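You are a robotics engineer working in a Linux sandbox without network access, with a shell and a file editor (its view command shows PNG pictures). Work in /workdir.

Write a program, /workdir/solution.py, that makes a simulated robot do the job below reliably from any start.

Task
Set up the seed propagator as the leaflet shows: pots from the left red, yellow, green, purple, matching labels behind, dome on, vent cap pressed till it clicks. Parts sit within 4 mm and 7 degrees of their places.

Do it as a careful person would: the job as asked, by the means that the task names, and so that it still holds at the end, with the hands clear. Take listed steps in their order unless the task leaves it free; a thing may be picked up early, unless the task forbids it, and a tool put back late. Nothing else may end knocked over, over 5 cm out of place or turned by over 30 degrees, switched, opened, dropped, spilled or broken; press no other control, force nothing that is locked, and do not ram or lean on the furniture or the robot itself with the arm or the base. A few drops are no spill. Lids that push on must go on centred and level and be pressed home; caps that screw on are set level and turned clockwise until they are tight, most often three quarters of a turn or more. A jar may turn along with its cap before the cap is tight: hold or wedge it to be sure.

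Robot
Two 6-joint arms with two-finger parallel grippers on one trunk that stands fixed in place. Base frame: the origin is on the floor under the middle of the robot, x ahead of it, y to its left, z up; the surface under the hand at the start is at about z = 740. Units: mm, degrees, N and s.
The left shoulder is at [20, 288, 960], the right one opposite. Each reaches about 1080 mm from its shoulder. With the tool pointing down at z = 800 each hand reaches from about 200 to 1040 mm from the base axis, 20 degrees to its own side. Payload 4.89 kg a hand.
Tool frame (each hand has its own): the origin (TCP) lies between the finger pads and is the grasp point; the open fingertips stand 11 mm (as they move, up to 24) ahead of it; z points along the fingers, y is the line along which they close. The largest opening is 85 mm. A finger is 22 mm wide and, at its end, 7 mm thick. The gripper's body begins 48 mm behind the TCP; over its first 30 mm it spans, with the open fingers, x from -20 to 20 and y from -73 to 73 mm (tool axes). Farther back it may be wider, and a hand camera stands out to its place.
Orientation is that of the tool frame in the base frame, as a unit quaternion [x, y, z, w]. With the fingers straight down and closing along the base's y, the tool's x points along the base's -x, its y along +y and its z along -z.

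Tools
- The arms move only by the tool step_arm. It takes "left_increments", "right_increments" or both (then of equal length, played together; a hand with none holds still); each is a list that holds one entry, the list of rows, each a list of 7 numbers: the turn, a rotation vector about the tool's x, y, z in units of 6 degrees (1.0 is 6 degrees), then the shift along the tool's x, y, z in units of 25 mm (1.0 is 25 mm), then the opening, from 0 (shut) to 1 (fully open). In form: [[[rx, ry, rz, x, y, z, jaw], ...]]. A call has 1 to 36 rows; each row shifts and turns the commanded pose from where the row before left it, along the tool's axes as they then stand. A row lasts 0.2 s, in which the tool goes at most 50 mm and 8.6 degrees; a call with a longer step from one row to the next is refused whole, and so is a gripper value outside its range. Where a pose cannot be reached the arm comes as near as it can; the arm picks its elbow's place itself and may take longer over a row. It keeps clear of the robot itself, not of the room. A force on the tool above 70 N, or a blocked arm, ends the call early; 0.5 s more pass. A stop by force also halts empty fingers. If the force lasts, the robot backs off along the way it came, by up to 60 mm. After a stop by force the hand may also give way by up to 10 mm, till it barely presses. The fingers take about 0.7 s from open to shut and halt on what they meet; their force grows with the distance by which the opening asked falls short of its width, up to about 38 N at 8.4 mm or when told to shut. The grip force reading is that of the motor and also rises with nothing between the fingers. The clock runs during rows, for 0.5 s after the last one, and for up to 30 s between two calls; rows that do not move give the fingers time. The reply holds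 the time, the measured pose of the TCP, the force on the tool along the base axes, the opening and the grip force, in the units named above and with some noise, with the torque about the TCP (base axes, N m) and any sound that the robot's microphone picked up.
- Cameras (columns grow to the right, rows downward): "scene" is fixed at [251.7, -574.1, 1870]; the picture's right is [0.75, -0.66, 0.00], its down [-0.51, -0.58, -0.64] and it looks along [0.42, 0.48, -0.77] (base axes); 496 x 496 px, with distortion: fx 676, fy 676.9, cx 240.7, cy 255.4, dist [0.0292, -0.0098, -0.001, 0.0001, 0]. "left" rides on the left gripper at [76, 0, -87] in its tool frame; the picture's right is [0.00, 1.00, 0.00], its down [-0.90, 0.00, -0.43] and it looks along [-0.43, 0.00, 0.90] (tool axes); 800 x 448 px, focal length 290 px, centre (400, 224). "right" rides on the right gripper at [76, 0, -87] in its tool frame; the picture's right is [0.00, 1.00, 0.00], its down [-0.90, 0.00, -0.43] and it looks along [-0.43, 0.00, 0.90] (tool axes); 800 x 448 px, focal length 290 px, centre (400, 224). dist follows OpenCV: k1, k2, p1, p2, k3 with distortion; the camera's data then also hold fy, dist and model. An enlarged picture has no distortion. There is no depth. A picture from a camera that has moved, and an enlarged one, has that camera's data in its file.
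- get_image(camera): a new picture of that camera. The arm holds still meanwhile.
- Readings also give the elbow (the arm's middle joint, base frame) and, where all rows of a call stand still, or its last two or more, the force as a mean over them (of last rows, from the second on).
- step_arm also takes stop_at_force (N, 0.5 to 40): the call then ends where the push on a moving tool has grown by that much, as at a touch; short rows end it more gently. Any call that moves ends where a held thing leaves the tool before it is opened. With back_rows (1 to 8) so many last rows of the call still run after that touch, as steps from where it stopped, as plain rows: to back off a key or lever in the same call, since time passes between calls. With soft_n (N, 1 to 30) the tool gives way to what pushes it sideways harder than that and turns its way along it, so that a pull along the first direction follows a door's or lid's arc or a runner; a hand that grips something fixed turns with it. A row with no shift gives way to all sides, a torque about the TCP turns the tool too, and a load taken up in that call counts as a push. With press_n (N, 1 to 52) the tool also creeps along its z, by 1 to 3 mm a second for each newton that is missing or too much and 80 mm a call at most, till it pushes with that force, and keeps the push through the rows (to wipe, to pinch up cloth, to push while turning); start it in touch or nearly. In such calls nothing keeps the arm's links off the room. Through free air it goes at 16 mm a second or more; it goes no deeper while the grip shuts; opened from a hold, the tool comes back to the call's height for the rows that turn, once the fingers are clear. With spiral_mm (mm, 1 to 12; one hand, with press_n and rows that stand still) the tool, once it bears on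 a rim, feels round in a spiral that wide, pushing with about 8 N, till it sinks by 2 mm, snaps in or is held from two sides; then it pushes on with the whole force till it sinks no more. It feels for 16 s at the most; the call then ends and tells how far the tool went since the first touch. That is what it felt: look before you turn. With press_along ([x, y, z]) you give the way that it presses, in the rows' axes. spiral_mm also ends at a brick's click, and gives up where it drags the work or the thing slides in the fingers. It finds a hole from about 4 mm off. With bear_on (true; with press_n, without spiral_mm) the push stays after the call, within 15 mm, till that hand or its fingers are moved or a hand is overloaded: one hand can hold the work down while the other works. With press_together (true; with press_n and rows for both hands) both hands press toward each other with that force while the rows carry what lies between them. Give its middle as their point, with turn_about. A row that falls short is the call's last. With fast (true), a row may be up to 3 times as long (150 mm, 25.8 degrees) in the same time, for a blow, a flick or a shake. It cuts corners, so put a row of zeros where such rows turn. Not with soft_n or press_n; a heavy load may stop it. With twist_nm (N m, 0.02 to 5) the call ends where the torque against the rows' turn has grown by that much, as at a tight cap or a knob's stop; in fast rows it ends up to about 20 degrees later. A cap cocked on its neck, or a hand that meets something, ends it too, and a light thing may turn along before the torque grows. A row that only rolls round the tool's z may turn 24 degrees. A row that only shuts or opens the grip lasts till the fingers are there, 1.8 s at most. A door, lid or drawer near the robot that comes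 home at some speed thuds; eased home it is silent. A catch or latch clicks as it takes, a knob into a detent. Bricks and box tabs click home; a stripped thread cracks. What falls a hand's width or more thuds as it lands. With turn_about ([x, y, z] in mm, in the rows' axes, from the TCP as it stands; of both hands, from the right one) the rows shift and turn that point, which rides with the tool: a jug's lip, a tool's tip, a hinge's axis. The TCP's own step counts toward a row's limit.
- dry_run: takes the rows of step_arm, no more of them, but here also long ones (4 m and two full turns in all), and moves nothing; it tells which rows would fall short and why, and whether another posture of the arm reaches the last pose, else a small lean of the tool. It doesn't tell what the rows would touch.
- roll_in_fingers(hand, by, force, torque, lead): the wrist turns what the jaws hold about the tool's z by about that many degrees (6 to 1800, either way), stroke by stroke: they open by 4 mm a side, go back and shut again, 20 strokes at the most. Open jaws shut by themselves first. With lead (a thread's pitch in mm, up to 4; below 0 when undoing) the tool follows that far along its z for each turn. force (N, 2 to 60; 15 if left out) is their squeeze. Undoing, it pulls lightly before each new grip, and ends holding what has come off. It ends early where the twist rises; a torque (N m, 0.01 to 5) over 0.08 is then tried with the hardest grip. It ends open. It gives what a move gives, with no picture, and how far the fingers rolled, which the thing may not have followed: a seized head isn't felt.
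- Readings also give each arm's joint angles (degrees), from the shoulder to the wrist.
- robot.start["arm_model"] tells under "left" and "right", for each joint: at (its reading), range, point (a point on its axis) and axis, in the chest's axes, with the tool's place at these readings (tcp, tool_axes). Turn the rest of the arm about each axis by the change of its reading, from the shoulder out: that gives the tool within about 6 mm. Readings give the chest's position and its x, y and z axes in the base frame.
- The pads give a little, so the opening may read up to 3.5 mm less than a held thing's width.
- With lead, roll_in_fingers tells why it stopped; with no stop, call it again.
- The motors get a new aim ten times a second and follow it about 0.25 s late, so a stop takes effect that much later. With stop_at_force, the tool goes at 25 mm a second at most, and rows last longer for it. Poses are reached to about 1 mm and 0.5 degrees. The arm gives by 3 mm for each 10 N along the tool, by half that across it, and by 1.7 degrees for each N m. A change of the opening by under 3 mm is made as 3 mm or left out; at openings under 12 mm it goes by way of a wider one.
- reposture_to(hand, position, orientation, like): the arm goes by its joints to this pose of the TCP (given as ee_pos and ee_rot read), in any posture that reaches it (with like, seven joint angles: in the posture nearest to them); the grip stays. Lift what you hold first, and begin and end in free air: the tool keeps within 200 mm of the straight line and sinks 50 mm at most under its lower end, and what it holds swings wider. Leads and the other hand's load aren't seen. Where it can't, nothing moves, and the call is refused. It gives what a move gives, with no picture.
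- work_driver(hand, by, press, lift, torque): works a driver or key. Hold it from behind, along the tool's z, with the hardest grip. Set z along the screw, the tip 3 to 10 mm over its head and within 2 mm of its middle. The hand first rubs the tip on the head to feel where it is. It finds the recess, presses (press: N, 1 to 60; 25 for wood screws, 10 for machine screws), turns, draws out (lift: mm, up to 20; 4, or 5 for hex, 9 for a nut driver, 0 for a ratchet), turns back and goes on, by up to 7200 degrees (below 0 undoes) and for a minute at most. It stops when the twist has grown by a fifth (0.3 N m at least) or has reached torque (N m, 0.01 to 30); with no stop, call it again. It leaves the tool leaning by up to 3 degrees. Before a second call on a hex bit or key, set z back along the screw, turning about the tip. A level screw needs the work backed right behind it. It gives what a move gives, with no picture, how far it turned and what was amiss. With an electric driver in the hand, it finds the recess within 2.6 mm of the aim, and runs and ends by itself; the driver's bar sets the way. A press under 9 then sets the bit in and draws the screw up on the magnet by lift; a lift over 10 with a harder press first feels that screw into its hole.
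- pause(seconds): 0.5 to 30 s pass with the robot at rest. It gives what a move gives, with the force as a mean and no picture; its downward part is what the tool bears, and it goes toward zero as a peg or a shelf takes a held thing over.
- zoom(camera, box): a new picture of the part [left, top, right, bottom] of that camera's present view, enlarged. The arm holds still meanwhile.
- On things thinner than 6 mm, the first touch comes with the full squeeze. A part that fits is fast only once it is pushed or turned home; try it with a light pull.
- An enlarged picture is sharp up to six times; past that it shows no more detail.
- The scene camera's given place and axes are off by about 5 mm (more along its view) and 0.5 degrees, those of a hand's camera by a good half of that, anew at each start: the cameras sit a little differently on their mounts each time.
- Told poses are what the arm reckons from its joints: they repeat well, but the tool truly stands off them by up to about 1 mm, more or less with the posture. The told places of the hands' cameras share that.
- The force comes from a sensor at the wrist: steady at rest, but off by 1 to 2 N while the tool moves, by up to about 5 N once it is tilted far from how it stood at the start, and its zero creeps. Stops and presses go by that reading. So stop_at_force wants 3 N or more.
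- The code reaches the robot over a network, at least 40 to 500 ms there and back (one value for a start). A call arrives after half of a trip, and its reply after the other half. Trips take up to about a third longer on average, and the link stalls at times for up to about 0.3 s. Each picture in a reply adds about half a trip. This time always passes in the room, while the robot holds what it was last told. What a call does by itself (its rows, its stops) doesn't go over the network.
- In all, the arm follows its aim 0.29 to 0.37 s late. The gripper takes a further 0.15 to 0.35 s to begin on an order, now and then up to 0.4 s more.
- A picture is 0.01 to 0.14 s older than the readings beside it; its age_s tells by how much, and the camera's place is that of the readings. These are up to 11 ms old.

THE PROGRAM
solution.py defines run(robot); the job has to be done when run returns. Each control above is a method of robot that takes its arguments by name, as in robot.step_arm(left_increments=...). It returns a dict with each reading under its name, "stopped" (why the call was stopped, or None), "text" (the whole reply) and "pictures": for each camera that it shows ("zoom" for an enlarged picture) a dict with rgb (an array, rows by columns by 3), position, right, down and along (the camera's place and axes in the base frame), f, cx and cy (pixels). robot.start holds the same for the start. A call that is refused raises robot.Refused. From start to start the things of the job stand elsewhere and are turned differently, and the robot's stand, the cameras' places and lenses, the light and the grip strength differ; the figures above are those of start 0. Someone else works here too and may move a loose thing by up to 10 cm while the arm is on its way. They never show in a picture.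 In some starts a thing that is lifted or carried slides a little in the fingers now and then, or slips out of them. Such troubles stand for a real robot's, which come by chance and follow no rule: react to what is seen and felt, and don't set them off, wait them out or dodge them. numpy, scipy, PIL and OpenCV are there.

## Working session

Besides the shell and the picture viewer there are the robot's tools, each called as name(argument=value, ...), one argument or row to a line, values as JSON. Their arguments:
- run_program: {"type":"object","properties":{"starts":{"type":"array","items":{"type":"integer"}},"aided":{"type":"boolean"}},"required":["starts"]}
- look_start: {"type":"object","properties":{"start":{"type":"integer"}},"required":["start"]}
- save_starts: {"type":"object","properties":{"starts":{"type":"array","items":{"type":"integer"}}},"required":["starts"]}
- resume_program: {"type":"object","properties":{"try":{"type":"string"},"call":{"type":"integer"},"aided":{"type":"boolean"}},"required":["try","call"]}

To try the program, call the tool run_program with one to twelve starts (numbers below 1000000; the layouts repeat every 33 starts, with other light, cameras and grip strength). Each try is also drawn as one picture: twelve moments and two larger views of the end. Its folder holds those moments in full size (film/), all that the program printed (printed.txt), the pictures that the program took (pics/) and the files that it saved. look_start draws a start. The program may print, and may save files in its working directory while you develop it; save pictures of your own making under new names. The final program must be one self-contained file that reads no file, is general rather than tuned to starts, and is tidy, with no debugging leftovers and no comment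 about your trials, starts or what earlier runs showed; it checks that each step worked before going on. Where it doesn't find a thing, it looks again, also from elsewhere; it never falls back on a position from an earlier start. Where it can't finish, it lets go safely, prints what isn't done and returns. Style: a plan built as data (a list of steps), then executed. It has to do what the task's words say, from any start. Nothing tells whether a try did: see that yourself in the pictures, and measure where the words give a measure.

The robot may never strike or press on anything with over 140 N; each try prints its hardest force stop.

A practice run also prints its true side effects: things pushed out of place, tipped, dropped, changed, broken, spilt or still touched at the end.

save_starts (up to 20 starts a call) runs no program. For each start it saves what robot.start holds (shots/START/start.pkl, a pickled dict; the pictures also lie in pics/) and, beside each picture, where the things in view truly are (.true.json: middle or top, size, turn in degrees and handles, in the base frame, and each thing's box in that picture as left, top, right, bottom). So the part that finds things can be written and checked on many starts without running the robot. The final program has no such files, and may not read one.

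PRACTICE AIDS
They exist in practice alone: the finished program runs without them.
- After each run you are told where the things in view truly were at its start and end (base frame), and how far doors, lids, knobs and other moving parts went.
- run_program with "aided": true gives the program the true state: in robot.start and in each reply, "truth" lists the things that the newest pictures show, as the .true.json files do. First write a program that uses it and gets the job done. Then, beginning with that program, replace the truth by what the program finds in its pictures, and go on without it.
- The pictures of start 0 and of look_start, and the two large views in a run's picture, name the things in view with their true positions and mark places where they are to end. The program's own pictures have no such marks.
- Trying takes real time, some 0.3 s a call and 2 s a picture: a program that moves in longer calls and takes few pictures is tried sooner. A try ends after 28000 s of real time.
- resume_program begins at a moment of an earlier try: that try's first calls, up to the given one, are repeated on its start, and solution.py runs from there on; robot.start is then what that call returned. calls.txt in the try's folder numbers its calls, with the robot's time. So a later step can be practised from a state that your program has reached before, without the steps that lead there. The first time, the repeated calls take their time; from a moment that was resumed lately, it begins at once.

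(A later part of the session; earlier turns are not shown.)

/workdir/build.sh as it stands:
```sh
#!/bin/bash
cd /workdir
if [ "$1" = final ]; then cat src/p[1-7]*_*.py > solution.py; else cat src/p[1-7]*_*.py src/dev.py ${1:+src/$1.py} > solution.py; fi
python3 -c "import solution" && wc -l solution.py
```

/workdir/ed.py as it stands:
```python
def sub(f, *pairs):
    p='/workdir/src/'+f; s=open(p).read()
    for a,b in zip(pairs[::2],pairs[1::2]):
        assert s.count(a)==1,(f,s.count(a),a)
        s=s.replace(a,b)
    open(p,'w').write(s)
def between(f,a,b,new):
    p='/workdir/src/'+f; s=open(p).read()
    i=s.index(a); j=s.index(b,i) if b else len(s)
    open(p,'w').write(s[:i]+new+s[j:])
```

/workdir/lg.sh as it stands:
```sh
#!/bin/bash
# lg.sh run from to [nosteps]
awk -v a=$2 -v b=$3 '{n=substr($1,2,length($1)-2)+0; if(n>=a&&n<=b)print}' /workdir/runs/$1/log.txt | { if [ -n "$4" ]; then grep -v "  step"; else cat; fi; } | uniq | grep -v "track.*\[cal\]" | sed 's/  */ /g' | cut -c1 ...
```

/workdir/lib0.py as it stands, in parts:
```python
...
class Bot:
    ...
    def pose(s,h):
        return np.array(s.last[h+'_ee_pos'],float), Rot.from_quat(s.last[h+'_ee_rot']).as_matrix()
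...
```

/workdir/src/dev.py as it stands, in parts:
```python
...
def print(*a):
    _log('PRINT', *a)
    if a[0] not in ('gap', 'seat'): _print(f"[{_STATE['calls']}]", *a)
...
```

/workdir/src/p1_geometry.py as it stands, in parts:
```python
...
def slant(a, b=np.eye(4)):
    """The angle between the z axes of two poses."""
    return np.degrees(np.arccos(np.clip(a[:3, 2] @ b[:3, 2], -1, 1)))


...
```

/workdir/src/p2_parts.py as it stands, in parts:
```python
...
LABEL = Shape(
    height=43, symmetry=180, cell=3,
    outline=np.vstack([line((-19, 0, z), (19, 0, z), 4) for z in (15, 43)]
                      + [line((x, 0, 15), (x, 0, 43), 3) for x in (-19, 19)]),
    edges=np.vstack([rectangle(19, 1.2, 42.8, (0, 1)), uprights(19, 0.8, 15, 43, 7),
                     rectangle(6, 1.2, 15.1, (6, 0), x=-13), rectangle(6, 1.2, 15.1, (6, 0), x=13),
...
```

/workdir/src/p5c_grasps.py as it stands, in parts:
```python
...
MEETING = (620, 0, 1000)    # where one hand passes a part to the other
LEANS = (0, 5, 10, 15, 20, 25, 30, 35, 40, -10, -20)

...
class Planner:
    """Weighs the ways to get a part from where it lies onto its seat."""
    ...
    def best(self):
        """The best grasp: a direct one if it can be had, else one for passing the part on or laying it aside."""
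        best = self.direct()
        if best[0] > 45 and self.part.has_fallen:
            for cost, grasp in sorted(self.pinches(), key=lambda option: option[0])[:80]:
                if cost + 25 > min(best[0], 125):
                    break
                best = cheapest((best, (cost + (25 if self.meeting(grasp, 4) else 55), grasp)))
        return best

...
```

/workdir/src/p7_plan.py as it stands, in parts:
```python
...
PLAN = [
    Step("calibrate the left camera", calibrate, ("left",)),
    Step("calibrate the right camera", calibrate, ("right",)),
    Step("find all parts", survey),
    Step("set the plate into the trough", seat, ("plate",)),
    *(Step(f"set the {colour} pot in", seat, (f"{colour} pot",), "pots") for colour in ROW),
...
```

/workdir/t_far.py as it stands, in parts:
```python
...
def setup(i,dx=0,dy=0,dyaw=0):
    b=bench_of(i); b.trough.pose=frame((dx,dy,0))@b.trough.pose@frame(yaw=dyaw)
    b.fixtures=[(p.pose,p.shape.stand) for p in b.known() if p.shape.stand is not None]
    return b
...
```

```bash
cd /workdir && python3 - <<'E'
from ed import *
sub('p5c_grasps.py','LEANS = (0, 5, 10, 15, 20, 25, 30, 35, 40, -10, -20)','LEANS = (0, 5, 10, 15, 20, 25, 30, 35, 40, 45, -10, -20)',
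'        if best[0] > 45 and self.part.has_fallen:\n','        if best[0] > (45 if self.part.has_fallen else 200):\n')
E
cat > t_far2.py <<'E'
from t_far import *
for i,d in ((220,(3,0)),(220,(20,10)),(220,(0,50)),(3,(40,70)),(3,(80,0)),(30,(0,90)),(7,(60,60))):
    b=setup(i,*d); out=[]
    for step in PLAN:
        if step.action is not seat: continue
        p=b.parts[step.arguments[0]]
        c,r=Planner(b,p).best()
        out.append('NONE' if c>200 else f"{r.arm.side[0].upper()}{180-slant(p.pose@r.tool):.0f}"+(f'-pinch{c:.0f}' if r.turn is None else ''))
        p.pose=p.place; p.is_seated=True
    print(i,b.trough.pose[:2,3],' '.join(out),flush=True)
E
python3 t_far2.py; python3 t_route.py 0 3 4 7 22 25 30 | cut -c1-110
```

```text
220 [886.  86.] L10 L25 L5 L15 R15 L20 R45 R30 R25 L15 R30
220 [903.  96.] L15 L25 L10 L20 L25 L20 R0-pinch55 R40 R30 L15 R35
220 [883. 136.] L5 L25 L0 L5 L15 L20 R0-pinch55 R40 R30 L10 R35
3 [842. 210.] L0 L10 L0 L0 L0 L15 L45 L30 L25 L0 R40
3 [882. 140.] L5 L10 L0 L5 L15 L15 L45 L30 L25 L10 R35
30 [852. 180.] L0 L30 L0 L15 L10 L35 R6-pinch57 R40 R30 L0 R35
7 [912. 100.] L15 L40 L10 L25 L25 R0-pinch55 R0-pinch55 R40 R30 L20 R35
0 [886.  82.] L10 L25 L5 L15 L25 L20 R35 R30 R25 L15 R30 13s
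3 [802. 140.] L0 L10(3) L0 L0 L0(3) L15 R40 R20 R10 L0 R20 12s
4 [802. 140.] L0 L10(3) L0 L0 L0(3) L15 L40 R20 R10 L0 R20 11s
7 [852.  40.] L5 R30 L5 R10 R0(3) R35 R30 R20 R10 L10 R20 9s
22 [883.  86.] L10 L25 L5 L10 R15(3) L20 R40 R30 R20 L15 R30 15s
25 [852.  90.] L5 L30 L0 R15 R0(3) L35 R40 R25 R15 L5 R25 10s
30 [852.  90.] L5 L30 L0 R15 R0(3) L35 R40 R25 R15 L5 R25 10s
```

```bash
cd /workdir && cat > src/exp2.py <<'E'


# ======== experiment: force the steepest lean, or the fallback, for labels
_pi = Planner.__init__
def _pinit(s, bench, part):
    global LEANS
    LEANS = (0, 5, 10, 15, 20, 25, 30, 35, 40, 45, -10, -20)
    if part.shape is LABEL:
        LEANS = (0, 5, 10, 15, 20, 25, 30, 45, -10, -20) if bench.trough.pose[1, 3] < 100 else (0, 5, 10, 15, 20, 25, 30, -10, -20)
    _pi(s, bench, part)
Planner.__init__ = _pinit
E
./build.sh exp2
```

```text
1982 solution.py
```

run_program(
  starts=[220,228,196,201],
  aided=true,
)

```text
start 220: the program ran to its end; ended at 562 s after 273 calls; force stops 0; side effects: none; picture: runs/030_start220/film.png
truly, at the start (base frame, mm): stoneware trough middle [883.0, 86.0, 766.0], turned 86.0 degrees; pot plate middle [817.0, 326.0, 769.0], turned 0.0 degrees; clear dome middle [817.0, 454.0, 798.0], turned 0.0 degrees; red seedling pot middle [792.0, -213.0, 778.0], turned -90.0 degrees; tomato label middle [857.0, -127.0, 773.0], turned -90.0 degrees; yellow seedling pot middle [704.0, -112.0, 778.0], turned 99.0 degrees; pepper label middle [899.0, -213.0, 773.0], turned -90.0 degrees; green seedling pot middle [792.0, -127.0, 778.0], turned -90.0 degrees; basil label middle [857.0, -213.0, 773.0], turned -90.0 degrees; purple seedling pot middle [705.0, -213.0, 778.0], turned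 -90.0 degrees; eggplant label middle [899.0, -127.0, 773.0], turned -90.0 degrees; vent cap middle [945.0, -170.0, 760.0], turned -90.0 degrees; dome board middle [817.0, 390.0, 746.0], turned -90.0 degrees; seedling board middle [817.0, -170.0, 753.0], turned -90.0 degrees; yellow t-shirt middle [987.0, -385.0, 746.0], its own corners (two of the hem, then the upper outer ends) [[821.0, -509.0, 742.0], [1153.0, -509.0, 742.0], [1055.0, -406.0, 745.0], [918.0, -401.0, 745.0]], the middle of its top edge [987.0, -485.0, 746.0], 51% lying open
truly, at the end (base frame, mm): stoneware trough middle [883.0, 86.0, 766.0], turned 86.0 degrees; pot plate middle [884.0, 86.0, 795.0], turned -94.0 degrees; clear dome middle [884.0, 85.0, 828.0], turned -94.0 degrees; red seedling pot middle [883.0, 198.0, 775.0], turned -24.0 degrees; tomato label middle [923.0, 195.0, 800.0], turned -94.0 degrees; yellow seedling pot middle [878.0, 132.0, 775.0], turned 85.0 degrees; pepper label middle [919.0, 129.0, 800.0], turned -94.0 degrees; green seedling pot middle [872.0, 42.0, 775.0], turned -24.0 degrees; basil label middle [912.0, 39.0, 800.0], turned -94.0 degrees; purple seedling pot middle [867.0, -24.0, 775.0], turned -104.0 degrees; eggplant label middle [908.0, -26.0, 800.0], turned -93.0 degrees; vent cap middle [883.0, 85.0, 877.0], turned -74.0 degrees
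calls 273 cpu 134

start 228: the program ran to its end; ended at 544 s after 268 calls; force stops 0; side effects: none; picture: runs/030_start228/film.png
truly, at the start (base frame, mm): stoneware trough middle [852.0, 90.0, 766.0], turned -90.0 degrees; pot plate middle [862.0, 336.0, 769.0], turned -1.0 degrees; clear dome middle [864.0, 464.0, 798.0], turned -1.0 degrees; red seedling pot middle [842.0, -213.0, 778.0], turned -90.0 degrees; tomato label middle [907.0, -127.0, 773.0], turned -90.0 degrees; yellow seedling pot middle [773.0, -108.0, 778.0], turned -100.0 degrees; pepper label middle [949.0, -213.0, 773.0], turned -90.0 degrees; green seedling pot middle [842.0, -127.0, 778.0], turned -90.0 degrees; basil label middle [907.0, -213.0, 773.0], turned -90.0 degrees; purple seedling pot middle [746.0, -213.0, 778.0], turned 107.0 degrees; eggplant label middle [949.0, -127.0, 773.0], turned -90.0 degrees; vent cap middle [995.0, -170.0, 760.0], turned -90.0 degrees; seedling board middle [867.0, -170.0, 753.0], turned -90.0 degrees; yellow t-shirt middle [1037.0, -385.0, 746.0], its own corners (two of the hem, then the upper outer ends) [[871.0, -509.0, 742.0], [1203.0, -509.0, 742.0], [1105.0, -406.0, 745.0], [968.0, -401.0, 745.0]], the middle of its top edge [1037.0, -485.0, 746.0], 51% lying open
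truly, at the end (base frame, mm): stoneware trough middle [852.0, 90.0, 766.0], turned -90.0 degrees; pot plate middle [853.0, 90.0, 795.0], turned -90.0 degrees; clear dome middle [853.0, 90.0, 828.0], turned -90.0 degrees; red seedling pot middle [843.0, 202.0, 775.0], turned -20.0 degrees; tomato label middle [884.0, 201.0, 800.0], turned -89.0 degrees; yellow seedling pot middle [842.0, 135.0, 775.0], turned -110.0 degrees; pepper label middle [884.0, 135.0, 800.0], turned -90.0 degrees; green seedling pot middle [843.0, 45.0, 775.0], turned -60.0 degrees; basil label middle [884.0, 45.0, 800.0], turned -91.0 degrees; purple seedling pot middle [843.0, -21.0, 775.0], turned 47.0 degrees; eggplant label middle [884.0, -21.0, 800.0], turned -89.0 degrees; vent cap middle [853.0, 90.0, 876.0], turned -79.0 degrees
calls 268 cpu 126

start 196: the program ran to its end; ended at 543 s after 279 calls; force stops 0; side effects: none; picture: runs/030_start196/film.png
truly, at the start (base frame, mm): stoneware trough middle [802.0, 140.0, 766.0], turned -90.0 degrees; pot plate middle [817.0, 376.0, 769.0], turned 0.0 degrees; clear dome middle [817.0, 504.0, 798.0], turned 0.0 degrees; red seedling pot middle [792.0, -163.0, 778.0], turned -90.0 degrees; tomato label middle [857.0, -77.0, 773.0], turned -90.0 degrees; yellow seedling pot middle [705.0, -77.0, 778.0], turned -90.0 degrees; pepper label middle [899.0, -163.0, 773.0], turned -90.0 degrees; green seedling pot middle [792.0, -77.0, 778.0], turned -90.0 degrees; basil label middle [857.0, -163.0, 773.0], turned -90.0 degrees; purple seedling pot middle [705.0, -163.0, 778.0], turned -90.0 degrees; eggplant label middle [899.0, -77.0, 773.0], turned -90.0 degrees; vent cap middle [945.0, -120.0, 760.0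], turned -90.0 degrees; dome board middle [817.0, 440.0, 746.0], turned -90.0 degrees; seedling board middle [817.0, -120.0, 753.0], turned -90.0 degrees; propagator leaflet middle [1082.0, 140.0, 873.0], turned -90.0 degrees
truly, at the end (base frame, mm): stoneware trough middle [802.0, 140.0, 766.0], turned -90.0 degrees; pot plate middle [803.0, 140.0, 795.0], turned -90.0 degrees; clear dome middle [802.0, 139.0, 828.0], turned -90.0 degrees; red seedling pot middle [792.0, 251.0, 775.0], turned -10.0 degrees; tomato label middle [833.0, 251.0, 800.0], turned -88.0 degrees; yellow seedling pot middle [793.0, 185.0, 775.0], turned -100.0 degrees; pepper label middle [834.0, 185.0, 800.0], turned -89.0 degrees; green seedling pot middle [794.0, 95.0, 775.0], turned -20.0 degrees; basil label middle [834.0, 95.0, 800.0], turned -91.0 degrees; purple seedling pot middle [793.0, 29.0, 775.0], turned -110.0 degrees; eggplant label middle [834.0, 29.0, 800.0], turned -91.0 degrees; vent cap middle [802.0, 139.0, 876.0], turned -70.0 degrees
calls 279 cpu 138

start 201: the program ran to its end; ended at 574 s after 279 calls; force stops 0; side effects: none; picture: runs/030_start201/film.png
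truly, at the start (base frame, mm): stoneware trough middle [802.0, 140.0, 766.0], turned -90.0 degrees; pot plate middle [817.0, 376.0, 769.0], turned 0.0 degrees; clear dome middle [826.0, 498.0, 798.0], turned -178.0 degrees; red seedling pot middle [792.0, -163.0, 778.0], turned -90.0 degrees; tomato label middle [857.0, -77.0, 773.0], turned -90.0 degrees; yellow seedling pot middle [705.0, -77.0, 778.0], turned -90.0 degrees; pepper label middle [899.0, -163.0, 773.0], turned -90.0 degrees; green seedling pot middle [792.0, -77.0, 778.0], turned -90.0 degrees; basil label middle [857.0, -163.0, 773.0], turned -90.0 degrees; purple seedling pot middle [681.0, -150.0, 778.0], turned -99.0 degrees; eggplant label middle [899.0, -77.0, 773.0], turned -90.0 degrees; vent cap middle [945.0, -120.0, 760.0], turned -90.0 degrees; dome board middle [817.0, 440.0, 746.0], turned -90.0 degrees; seedling board middle [817.0, -120.0, 753.0], turned -90.0 degrees
truly, at the end (base frame, mm): stoneware trough middle [802.0, 140.0, 766.0], turned -90.0 degrees; pot plate middle [803.0, 140.0, 795.0], turned -90.0 degrees; clear dome middle [803.0, 140.0, 828.0], turned 90.0 degrees; red seedling pot middle [794.0, 252.0, 775.0], turned -10.0 degrees; tomato label middle [834.0, 251.0, 800.0], turned -92.0 degrees; yellow seedling pot middle [793.0, 185.0, 775.0], turned -110.0 degrees; pepper label middle [834.0, 185.0, 800.0], turned -89.0 degrees; green seedling pot middle [793.0, 96.0, 775.0], turned -20.0 degrees; basil label middle [834.0, 95.0, 800.0], turned -90.0 degrees; purple seedling pot middle [793.0, 29.0, 775.0], turned -120.0 degrees; eggplant label middle [833.0, 29.0, 800.0], turned -90.0 degrees; vent cap middle [803.0, 140.0, 876.0], turned -71.0 degrees
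calls 279 cpu 137
```

```bash
cd /workdir && ./build.sh final; for s in 220 228 196 201; do echo $s; grep "route .* label" runs/030_start$s/log.txt | cut -c1-110 | awk '!s[$3]++'; done; ./lg.sh 030_start196 165 205 | grep -v "track\|seat " | cut -c1-140 | head -40
```

```text
1859 solution.py
220
[142] route red label 11 [-0. -4. 45.] left w 38 slant 20 rel 20 yaw 0 turn 0 0s
[161] route yellow label 43 [ -0. -10.  44.] right w 38 slant 45 rel 45 yaw 1 turn 0 0s
[180] route green label 16 [-0. -6. 46.] right w 38 slant 30 rel 30 yaw 0 turn 0 0s
[201] route purple label 11 [-0. -4. 45.] right w 38 slant 20 rel 20 yaw 0 turn 0 0s
228
[143] route red label 33 [ -0. -10.  44.] left w 38 slant 45 rel 45 yaw 0 turn 0 0s
[162] route yellow label 26 [-0. -6. 46.] right w 38 slant 30 rel 30 yaw -2 turn 0 0s
[181] route green label 13 [-0. -5. 46.] right w 38 slant 25 rel 25 yaw 0 turn 0 0s
[199] route purple label 8 [-0. -3. 45.] right w 38 slant 15 rel 15 yaw -1 turn 0 0s
196
[143] route red label 8 [-0. -3. 45.] left w 38 slant 15 rel 15 yaw -1 turn 0 0s
[164] route yellow label 26 [-0. -6. 46.] right w 38 slant 30 rel 30 yaw 0 turn 0 0s
[186] route green label 11 [-0. -4. 45.] right w 38 slant 20 rel 20 yaw 0 turn 0 0s
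[204] route purple label 9 [-0. -3. 45.] right w 38 slant 15 rel 15 yaw 0 turn 0 0s
201
[146] route red label 8 [-0. -3. 45.] left w 38 slant 15 rel 15 yaw 0 turn 0 0s
[167] route yellow label 26 [-0. -6. 46.] right w 38 slant 30 rel 30 yaw 1 turn 0 0s
[189] route green label 11 [-0. -4. 45.] right w 38 slant 20 rel 20 yaw 2 turn 0 0s
[207] route purple label 6 [-0. -2. 45.] right w 38 slant 10 rel 10 yaw 0 turn 0 0s
[165] step left 13 [450.2, 350.1, 1000.4] F [-0.5, -0.3, -0.3] w 85.1 t 342.2 
[166] step right 15 [892.6, -163.9, 839.3] F [-1.8, 1.5, -1.2] w 50.4 t 346.0 
[168] step right 1 [893.6, -161.9, 826.8] F [-1.6, 1.7, -0.9] w 50.4 t 347.3 
[169] step right 10 {'stop_at_force': 6.0} [893.6, -162.9, 797.8] F [-1.6, 1.6, -1.0] w 50.4 t 349.9 
[171] step right 1 [893.7, -162.9, 798.0] F [-1.4, 1.8, -1.1] w 38.1 t 352.2 
[172] step right 6 [893.9, -162.9, 815.9] F [-1.5, 1.5, -1.9] w 38.1 t 354.1 
[173] step right 5 [893.6, -162.9, 839.7] F [-1.4, 1.2, -2.0] w 38.1 t 356.2 
[174] step right 15 [826.3, 184.6, 887.4] F [-1.1, 1.3, -2.0] w 38.1 t 359.9 
[177] step right 8 [828.8, 184.2, 846.0] F [-1.5, 1.5, -0.8] w 38.1 t 363.3 
[180] step right 1 [827.5, 185.1, 845.8] F [-1.2, 1.4, -1.0] w 38.1 t 365.4 
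[183] step right 14 {'stop_at_force': 6.0} [828.1, 185.2, 825.1] F [-1.6, 1.6, 0.0] w 38.1 t 370.3 stopped in row 14 (right hand): TOUCH 
[184] step right 1 [828.1, 185.2, 825.1] F [-1.5, 1.3, -0.5] w 44.0 t 372.0 
[185] step right 8 [827.8, 185.2, 871.7] F [-1.7, 1.4, -2.3] w 44.0 t 374.2 
[186] route green label 11 [-0. -4. 45.] right w 38 slant 20 rel 20 yaw 0 turn 0 0s
[187] step right 11 [850.8, -162.0, 839.5] F [-0.9, 1.8, -0.4] w 49.9 t 378.4 
[189] step right 1 [854.6, -163.3, 826.0] F [-0.7, 0.7, -0.5] w 49.9 t 379.7 
[190] step right 10 {'stop_at_force': 6.0} [853.5, -162.3, 797.6] F [-0.6, 1.0, -0.5] w 49.9 t 382.4 
[192] step right 1 [853.6, -162.1, 798.4] F [-0.2, 0.5, 0.6] w 38.1 t 384.1 
[193] step right 6 [854.2, -162.1, 816.2] F [-0.8, 1.0, -1.4] w 38.1 t 386.0 
[194] step right 1 [854.2, -162.1, 823.8] F [-0.7, 0.3, -1.3] w 38.1 t 387.0 
[195] step right 12 [829.2, 95.3, 887.2] F [-1.1, 0.8, -1.2] w 38.1 t 390.1 
[198] step right 8 [830.4, 95.1, 846.7] F [-0.3, 0.9, -0.5] w 38.1 t 393.7 
[201] step right 14 {'stop_at_force': 6.0} [830.2, 95.6, 825.1] F [-0.2, 0.9, -0.1] w 38.1 t 398.8 stopped in row 14 (right hand): TOUCH 
[202] step right 1 [830.3, 95.6, 825.1] F [-0.3, 0.7, -0.4] w 44.0 t 400.5 
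[203] step right 8 [830.1, 95.1, 871.3] F [-0.5, 0.8, -1.1] w 44.0 t 402.7 
[204] route purple label 9 [-0. -3. 45.] right w 38 slant 15 rel 15 yaw 0 turn 0 0s
[205] step right 8 [896.4, -76.5, 838.3] F [-0.7, 0.9, -1.1] w 49.9 t 406.2 
```

```bash
cd /workdir && cat > src/exp2.py <<'E'


# ======== experiment: force the fallback for standing labels
_direct = Planner.direct
def _direct2(s):
    return (np.inf, None) if s.part.name in ("yellow label", "red label") and not s.part.has_fallen else _direct(s)
Planner.direct = _direct2
E
./build.sh exp2
```

```text
1978 solution.py
```

run_program(
  starts=[220,228],
  aided=true,
)

```text
start 220: the program ran to its end; ended at 743 s after 338 calls; force stops 0; side effects: none; picture: runs/031_start220/film.png
truly, at the start (base frame, mm): stoneware trough middle [883.0, 86.0, 766.0], turned 86.0 degrees; pot plate middle [817.0, 326.0, 769.0], turned 0.0 degrees; clear dome middle [817.0, 454.0, 798.0], turned 0.0 degrees; red seedling pot middle [792.0, -213.0, 778.0], turned -90.0 degrees; tomato label middle [857.0, -127.0, 773.0], turned -90.0 degrees; yellow seedling pot middle [704.0, -112.0, 778.0], turned 99.0 degrees; pepper label middle [899.0, -213.0, 773.0], turned -90.0 degrees; green seedling pot middle [792.0, -127.0, 778.0], turned -90.0 degrees; basil label middle [857.0, -213.0, 773.0], turned -90.0 degrees; purple seedling pot middle [705.0, -213.0, 778.0], turned -90.0 degrees; eggplant label middle [899.0, -127.0, 773.0], turned -90.0 degrees; vent cap middle [945.0, -170.0, 760.0], turned -90.0 degrees; dome board middle [817.0, 390.0, 746.0], turned -90.0 degrees; seedling board middle [817.0, -170.0, 753.0], turned -90.0 degrees; yellow t-shirt middle [987.0, -385.0, 746.0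], its own corners (two of the hem, then the upper outer ends) [[821.0, -509.0, 742.0], [1153.0, -509.0, 742.0], [1055.0, -406.0, 745.0], [918.0, -401.0, 745.0]], the middle of its top edge [987.0, -485.0, 746.0], 51% lying open
truly, at the end (base frame, mm): stoneware trough middle [883.0, 86.0, 766.0], turned 86.0 degrees; pot plate middle [884.0, 86.0, 795.0], turned -94.0 degrees; clear dome middle [885.0, 87.0, 828.0], turned -94.0 degrees; red seedling pot middle [883.0, 198.0, 775.0], turned -24.0 degrees; tomato label middle [923.0, 195.0, 800.0], turned 85.0 degrees; yellow seedling pot middle [877.0, 133.0, 775.0], turned 85.0 degrees; pepper label middle [919.0, 129.0, 800.0], turned -95.0 degrees; green seedling pot middle [872.0, 43.0, 775.0], turned -24.0 degrees; basil label middle [912.0, 39.0, 800.0], turned -94.0 degrees; purple seedling pot middle [867.0, -24.0, 775.0], turned -104.0 degrees; eggplant label middle [907.0, -27.0, 800.0], turned -94.0 degrees; vent cap middle [885.0, 87.0, 876.0], turned -74.0 degrees; dome board middle [817.0, 390.0, 746.0], turned -90.0 degrees
[156] Trying to stick the red label in: the red label had to be laid aside for a new grasp.
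[214] Trying to stick the yellow label in: the yellow label had to be laid aside for a new grasp.
calls 338 cpu 176

start 228: the program ran to its end; ended at 726 s after 346 calls; force stops 0; side effects: none; picture: runs/031_start228/film.png
truly, at the start (base frame, mm): stoneware trough middle [852.0, 90.0, 766.0], turned -90.0 degrees; pot plate middle [862.0, 336.0, 769.0], turned -1.0 degrees; clear dome middle [864.0, 464.0, 798.0], turned -1.0 degrees; red seedling pot middle [842.0, -213.0, 778.0], turned -90.0 degrees; tomato label middle [907.0, -127.0, 773.0], turned -90.0 degrees; yellow seedling pot middle [773.0, -108.0, 778.0], turned -100.0 degrees; pepper label middle [949.0, -213.0, 773.0], turned -90.0 degrees; green seedling pot middle [842.0, -127.0, 778.0], turned -90.0 degrees; basil label middle [907.0, -213.0, 773.0], turned -90.0 degrees; purple seedling pot middle [746.0, -213.0, 778.0], turned 107.0 degrees; eggplant label middle [949.0, -127.0, 773.0], turned -90.0 degrees; vent cap middle [995.0, -170.0, 760.0], turned -90.0 degrees; seedling board middle [867.0, -170.0, 753.0], turned -90.0 degrees; yellow t-shirt middle [1037.0, -385.0, 746.0], its own corners (two of the hem, then the upper outer ends) [[871.0, -509.0, 742.0], [1203.0, -509.0, 742.0], [1105.0, -406.0, 745.0], [968.0, -401.0, 745.0]], the middle of its top edge [1037.0, -485.0, 746.0], 51% lying open
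truly, at the end (base frame, mm): stoneware trough middle [852.0, 90.0, 766.0], turned -90.0 degrees; pot plate middle [852.0, 91.0, 795.0], turned -90.0 degrees; clear dome middle [852.0, 91.0, 828.0], turned -90.0 degrees; red seedling pot middle [841.0, 201.0, 775.0], turned -20.0 degrees; tomato label middle [883.0, 202.0, 800.0], turned 90.0 degrees; yellow seedling pot middle [843.0, 136.0, 775.0], turned -110.0 degrees; pepper label middle [883.0, 135.0, 800.0], turned -91.0 degrees; green seedling pot middle [843.0, 45.0, 775.0], turned -60.0 degrees; basil label middle [883.0, 46.0, 800.0], turned -90.0 degrees; purple seedling pot middle [843.0, -20.0, 775.0], turned 47.0 degrees; eggplant label middle [883.0, -21.0, 800.0], turned -90.0 degrees; vent cap middle [852.0, 91.0, 876.0], turned -80.0 degrees
[160] Trying to stick the red label in: the red label had to be laid aside for a new grasp.
[210] Trying to stick the yellow label in: the yellow label had to be laid aside for a new grasp.
[276] Trying to look the pots and labels over: the purple label sits 3 mm and 1 degrees off its place.
calls 346 cpu 171
```

```bash
cd /workdir && ./build.sh final && cp solution.py tmp/final_v2.py && diff tmp/final_v1.py solution.py; grep -n "truth\|open(\|imwrite\|experiment\|_log" solution.py
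```

```text
1859 solution.py
1275c1275
< LEANS = (0, 5, 10, 15, 20, 25, 30, 35, 40, -10, -20)
---
> LEANS = (0, 5, 10, 15, 20, 25, 30, 35, 40, 45, -10, -20)
1414c1414
<         if best[0] > 45 and self.part.has_fallen:
---
>         if best[0] > (45 if self.part.has_fallen else 200):
```

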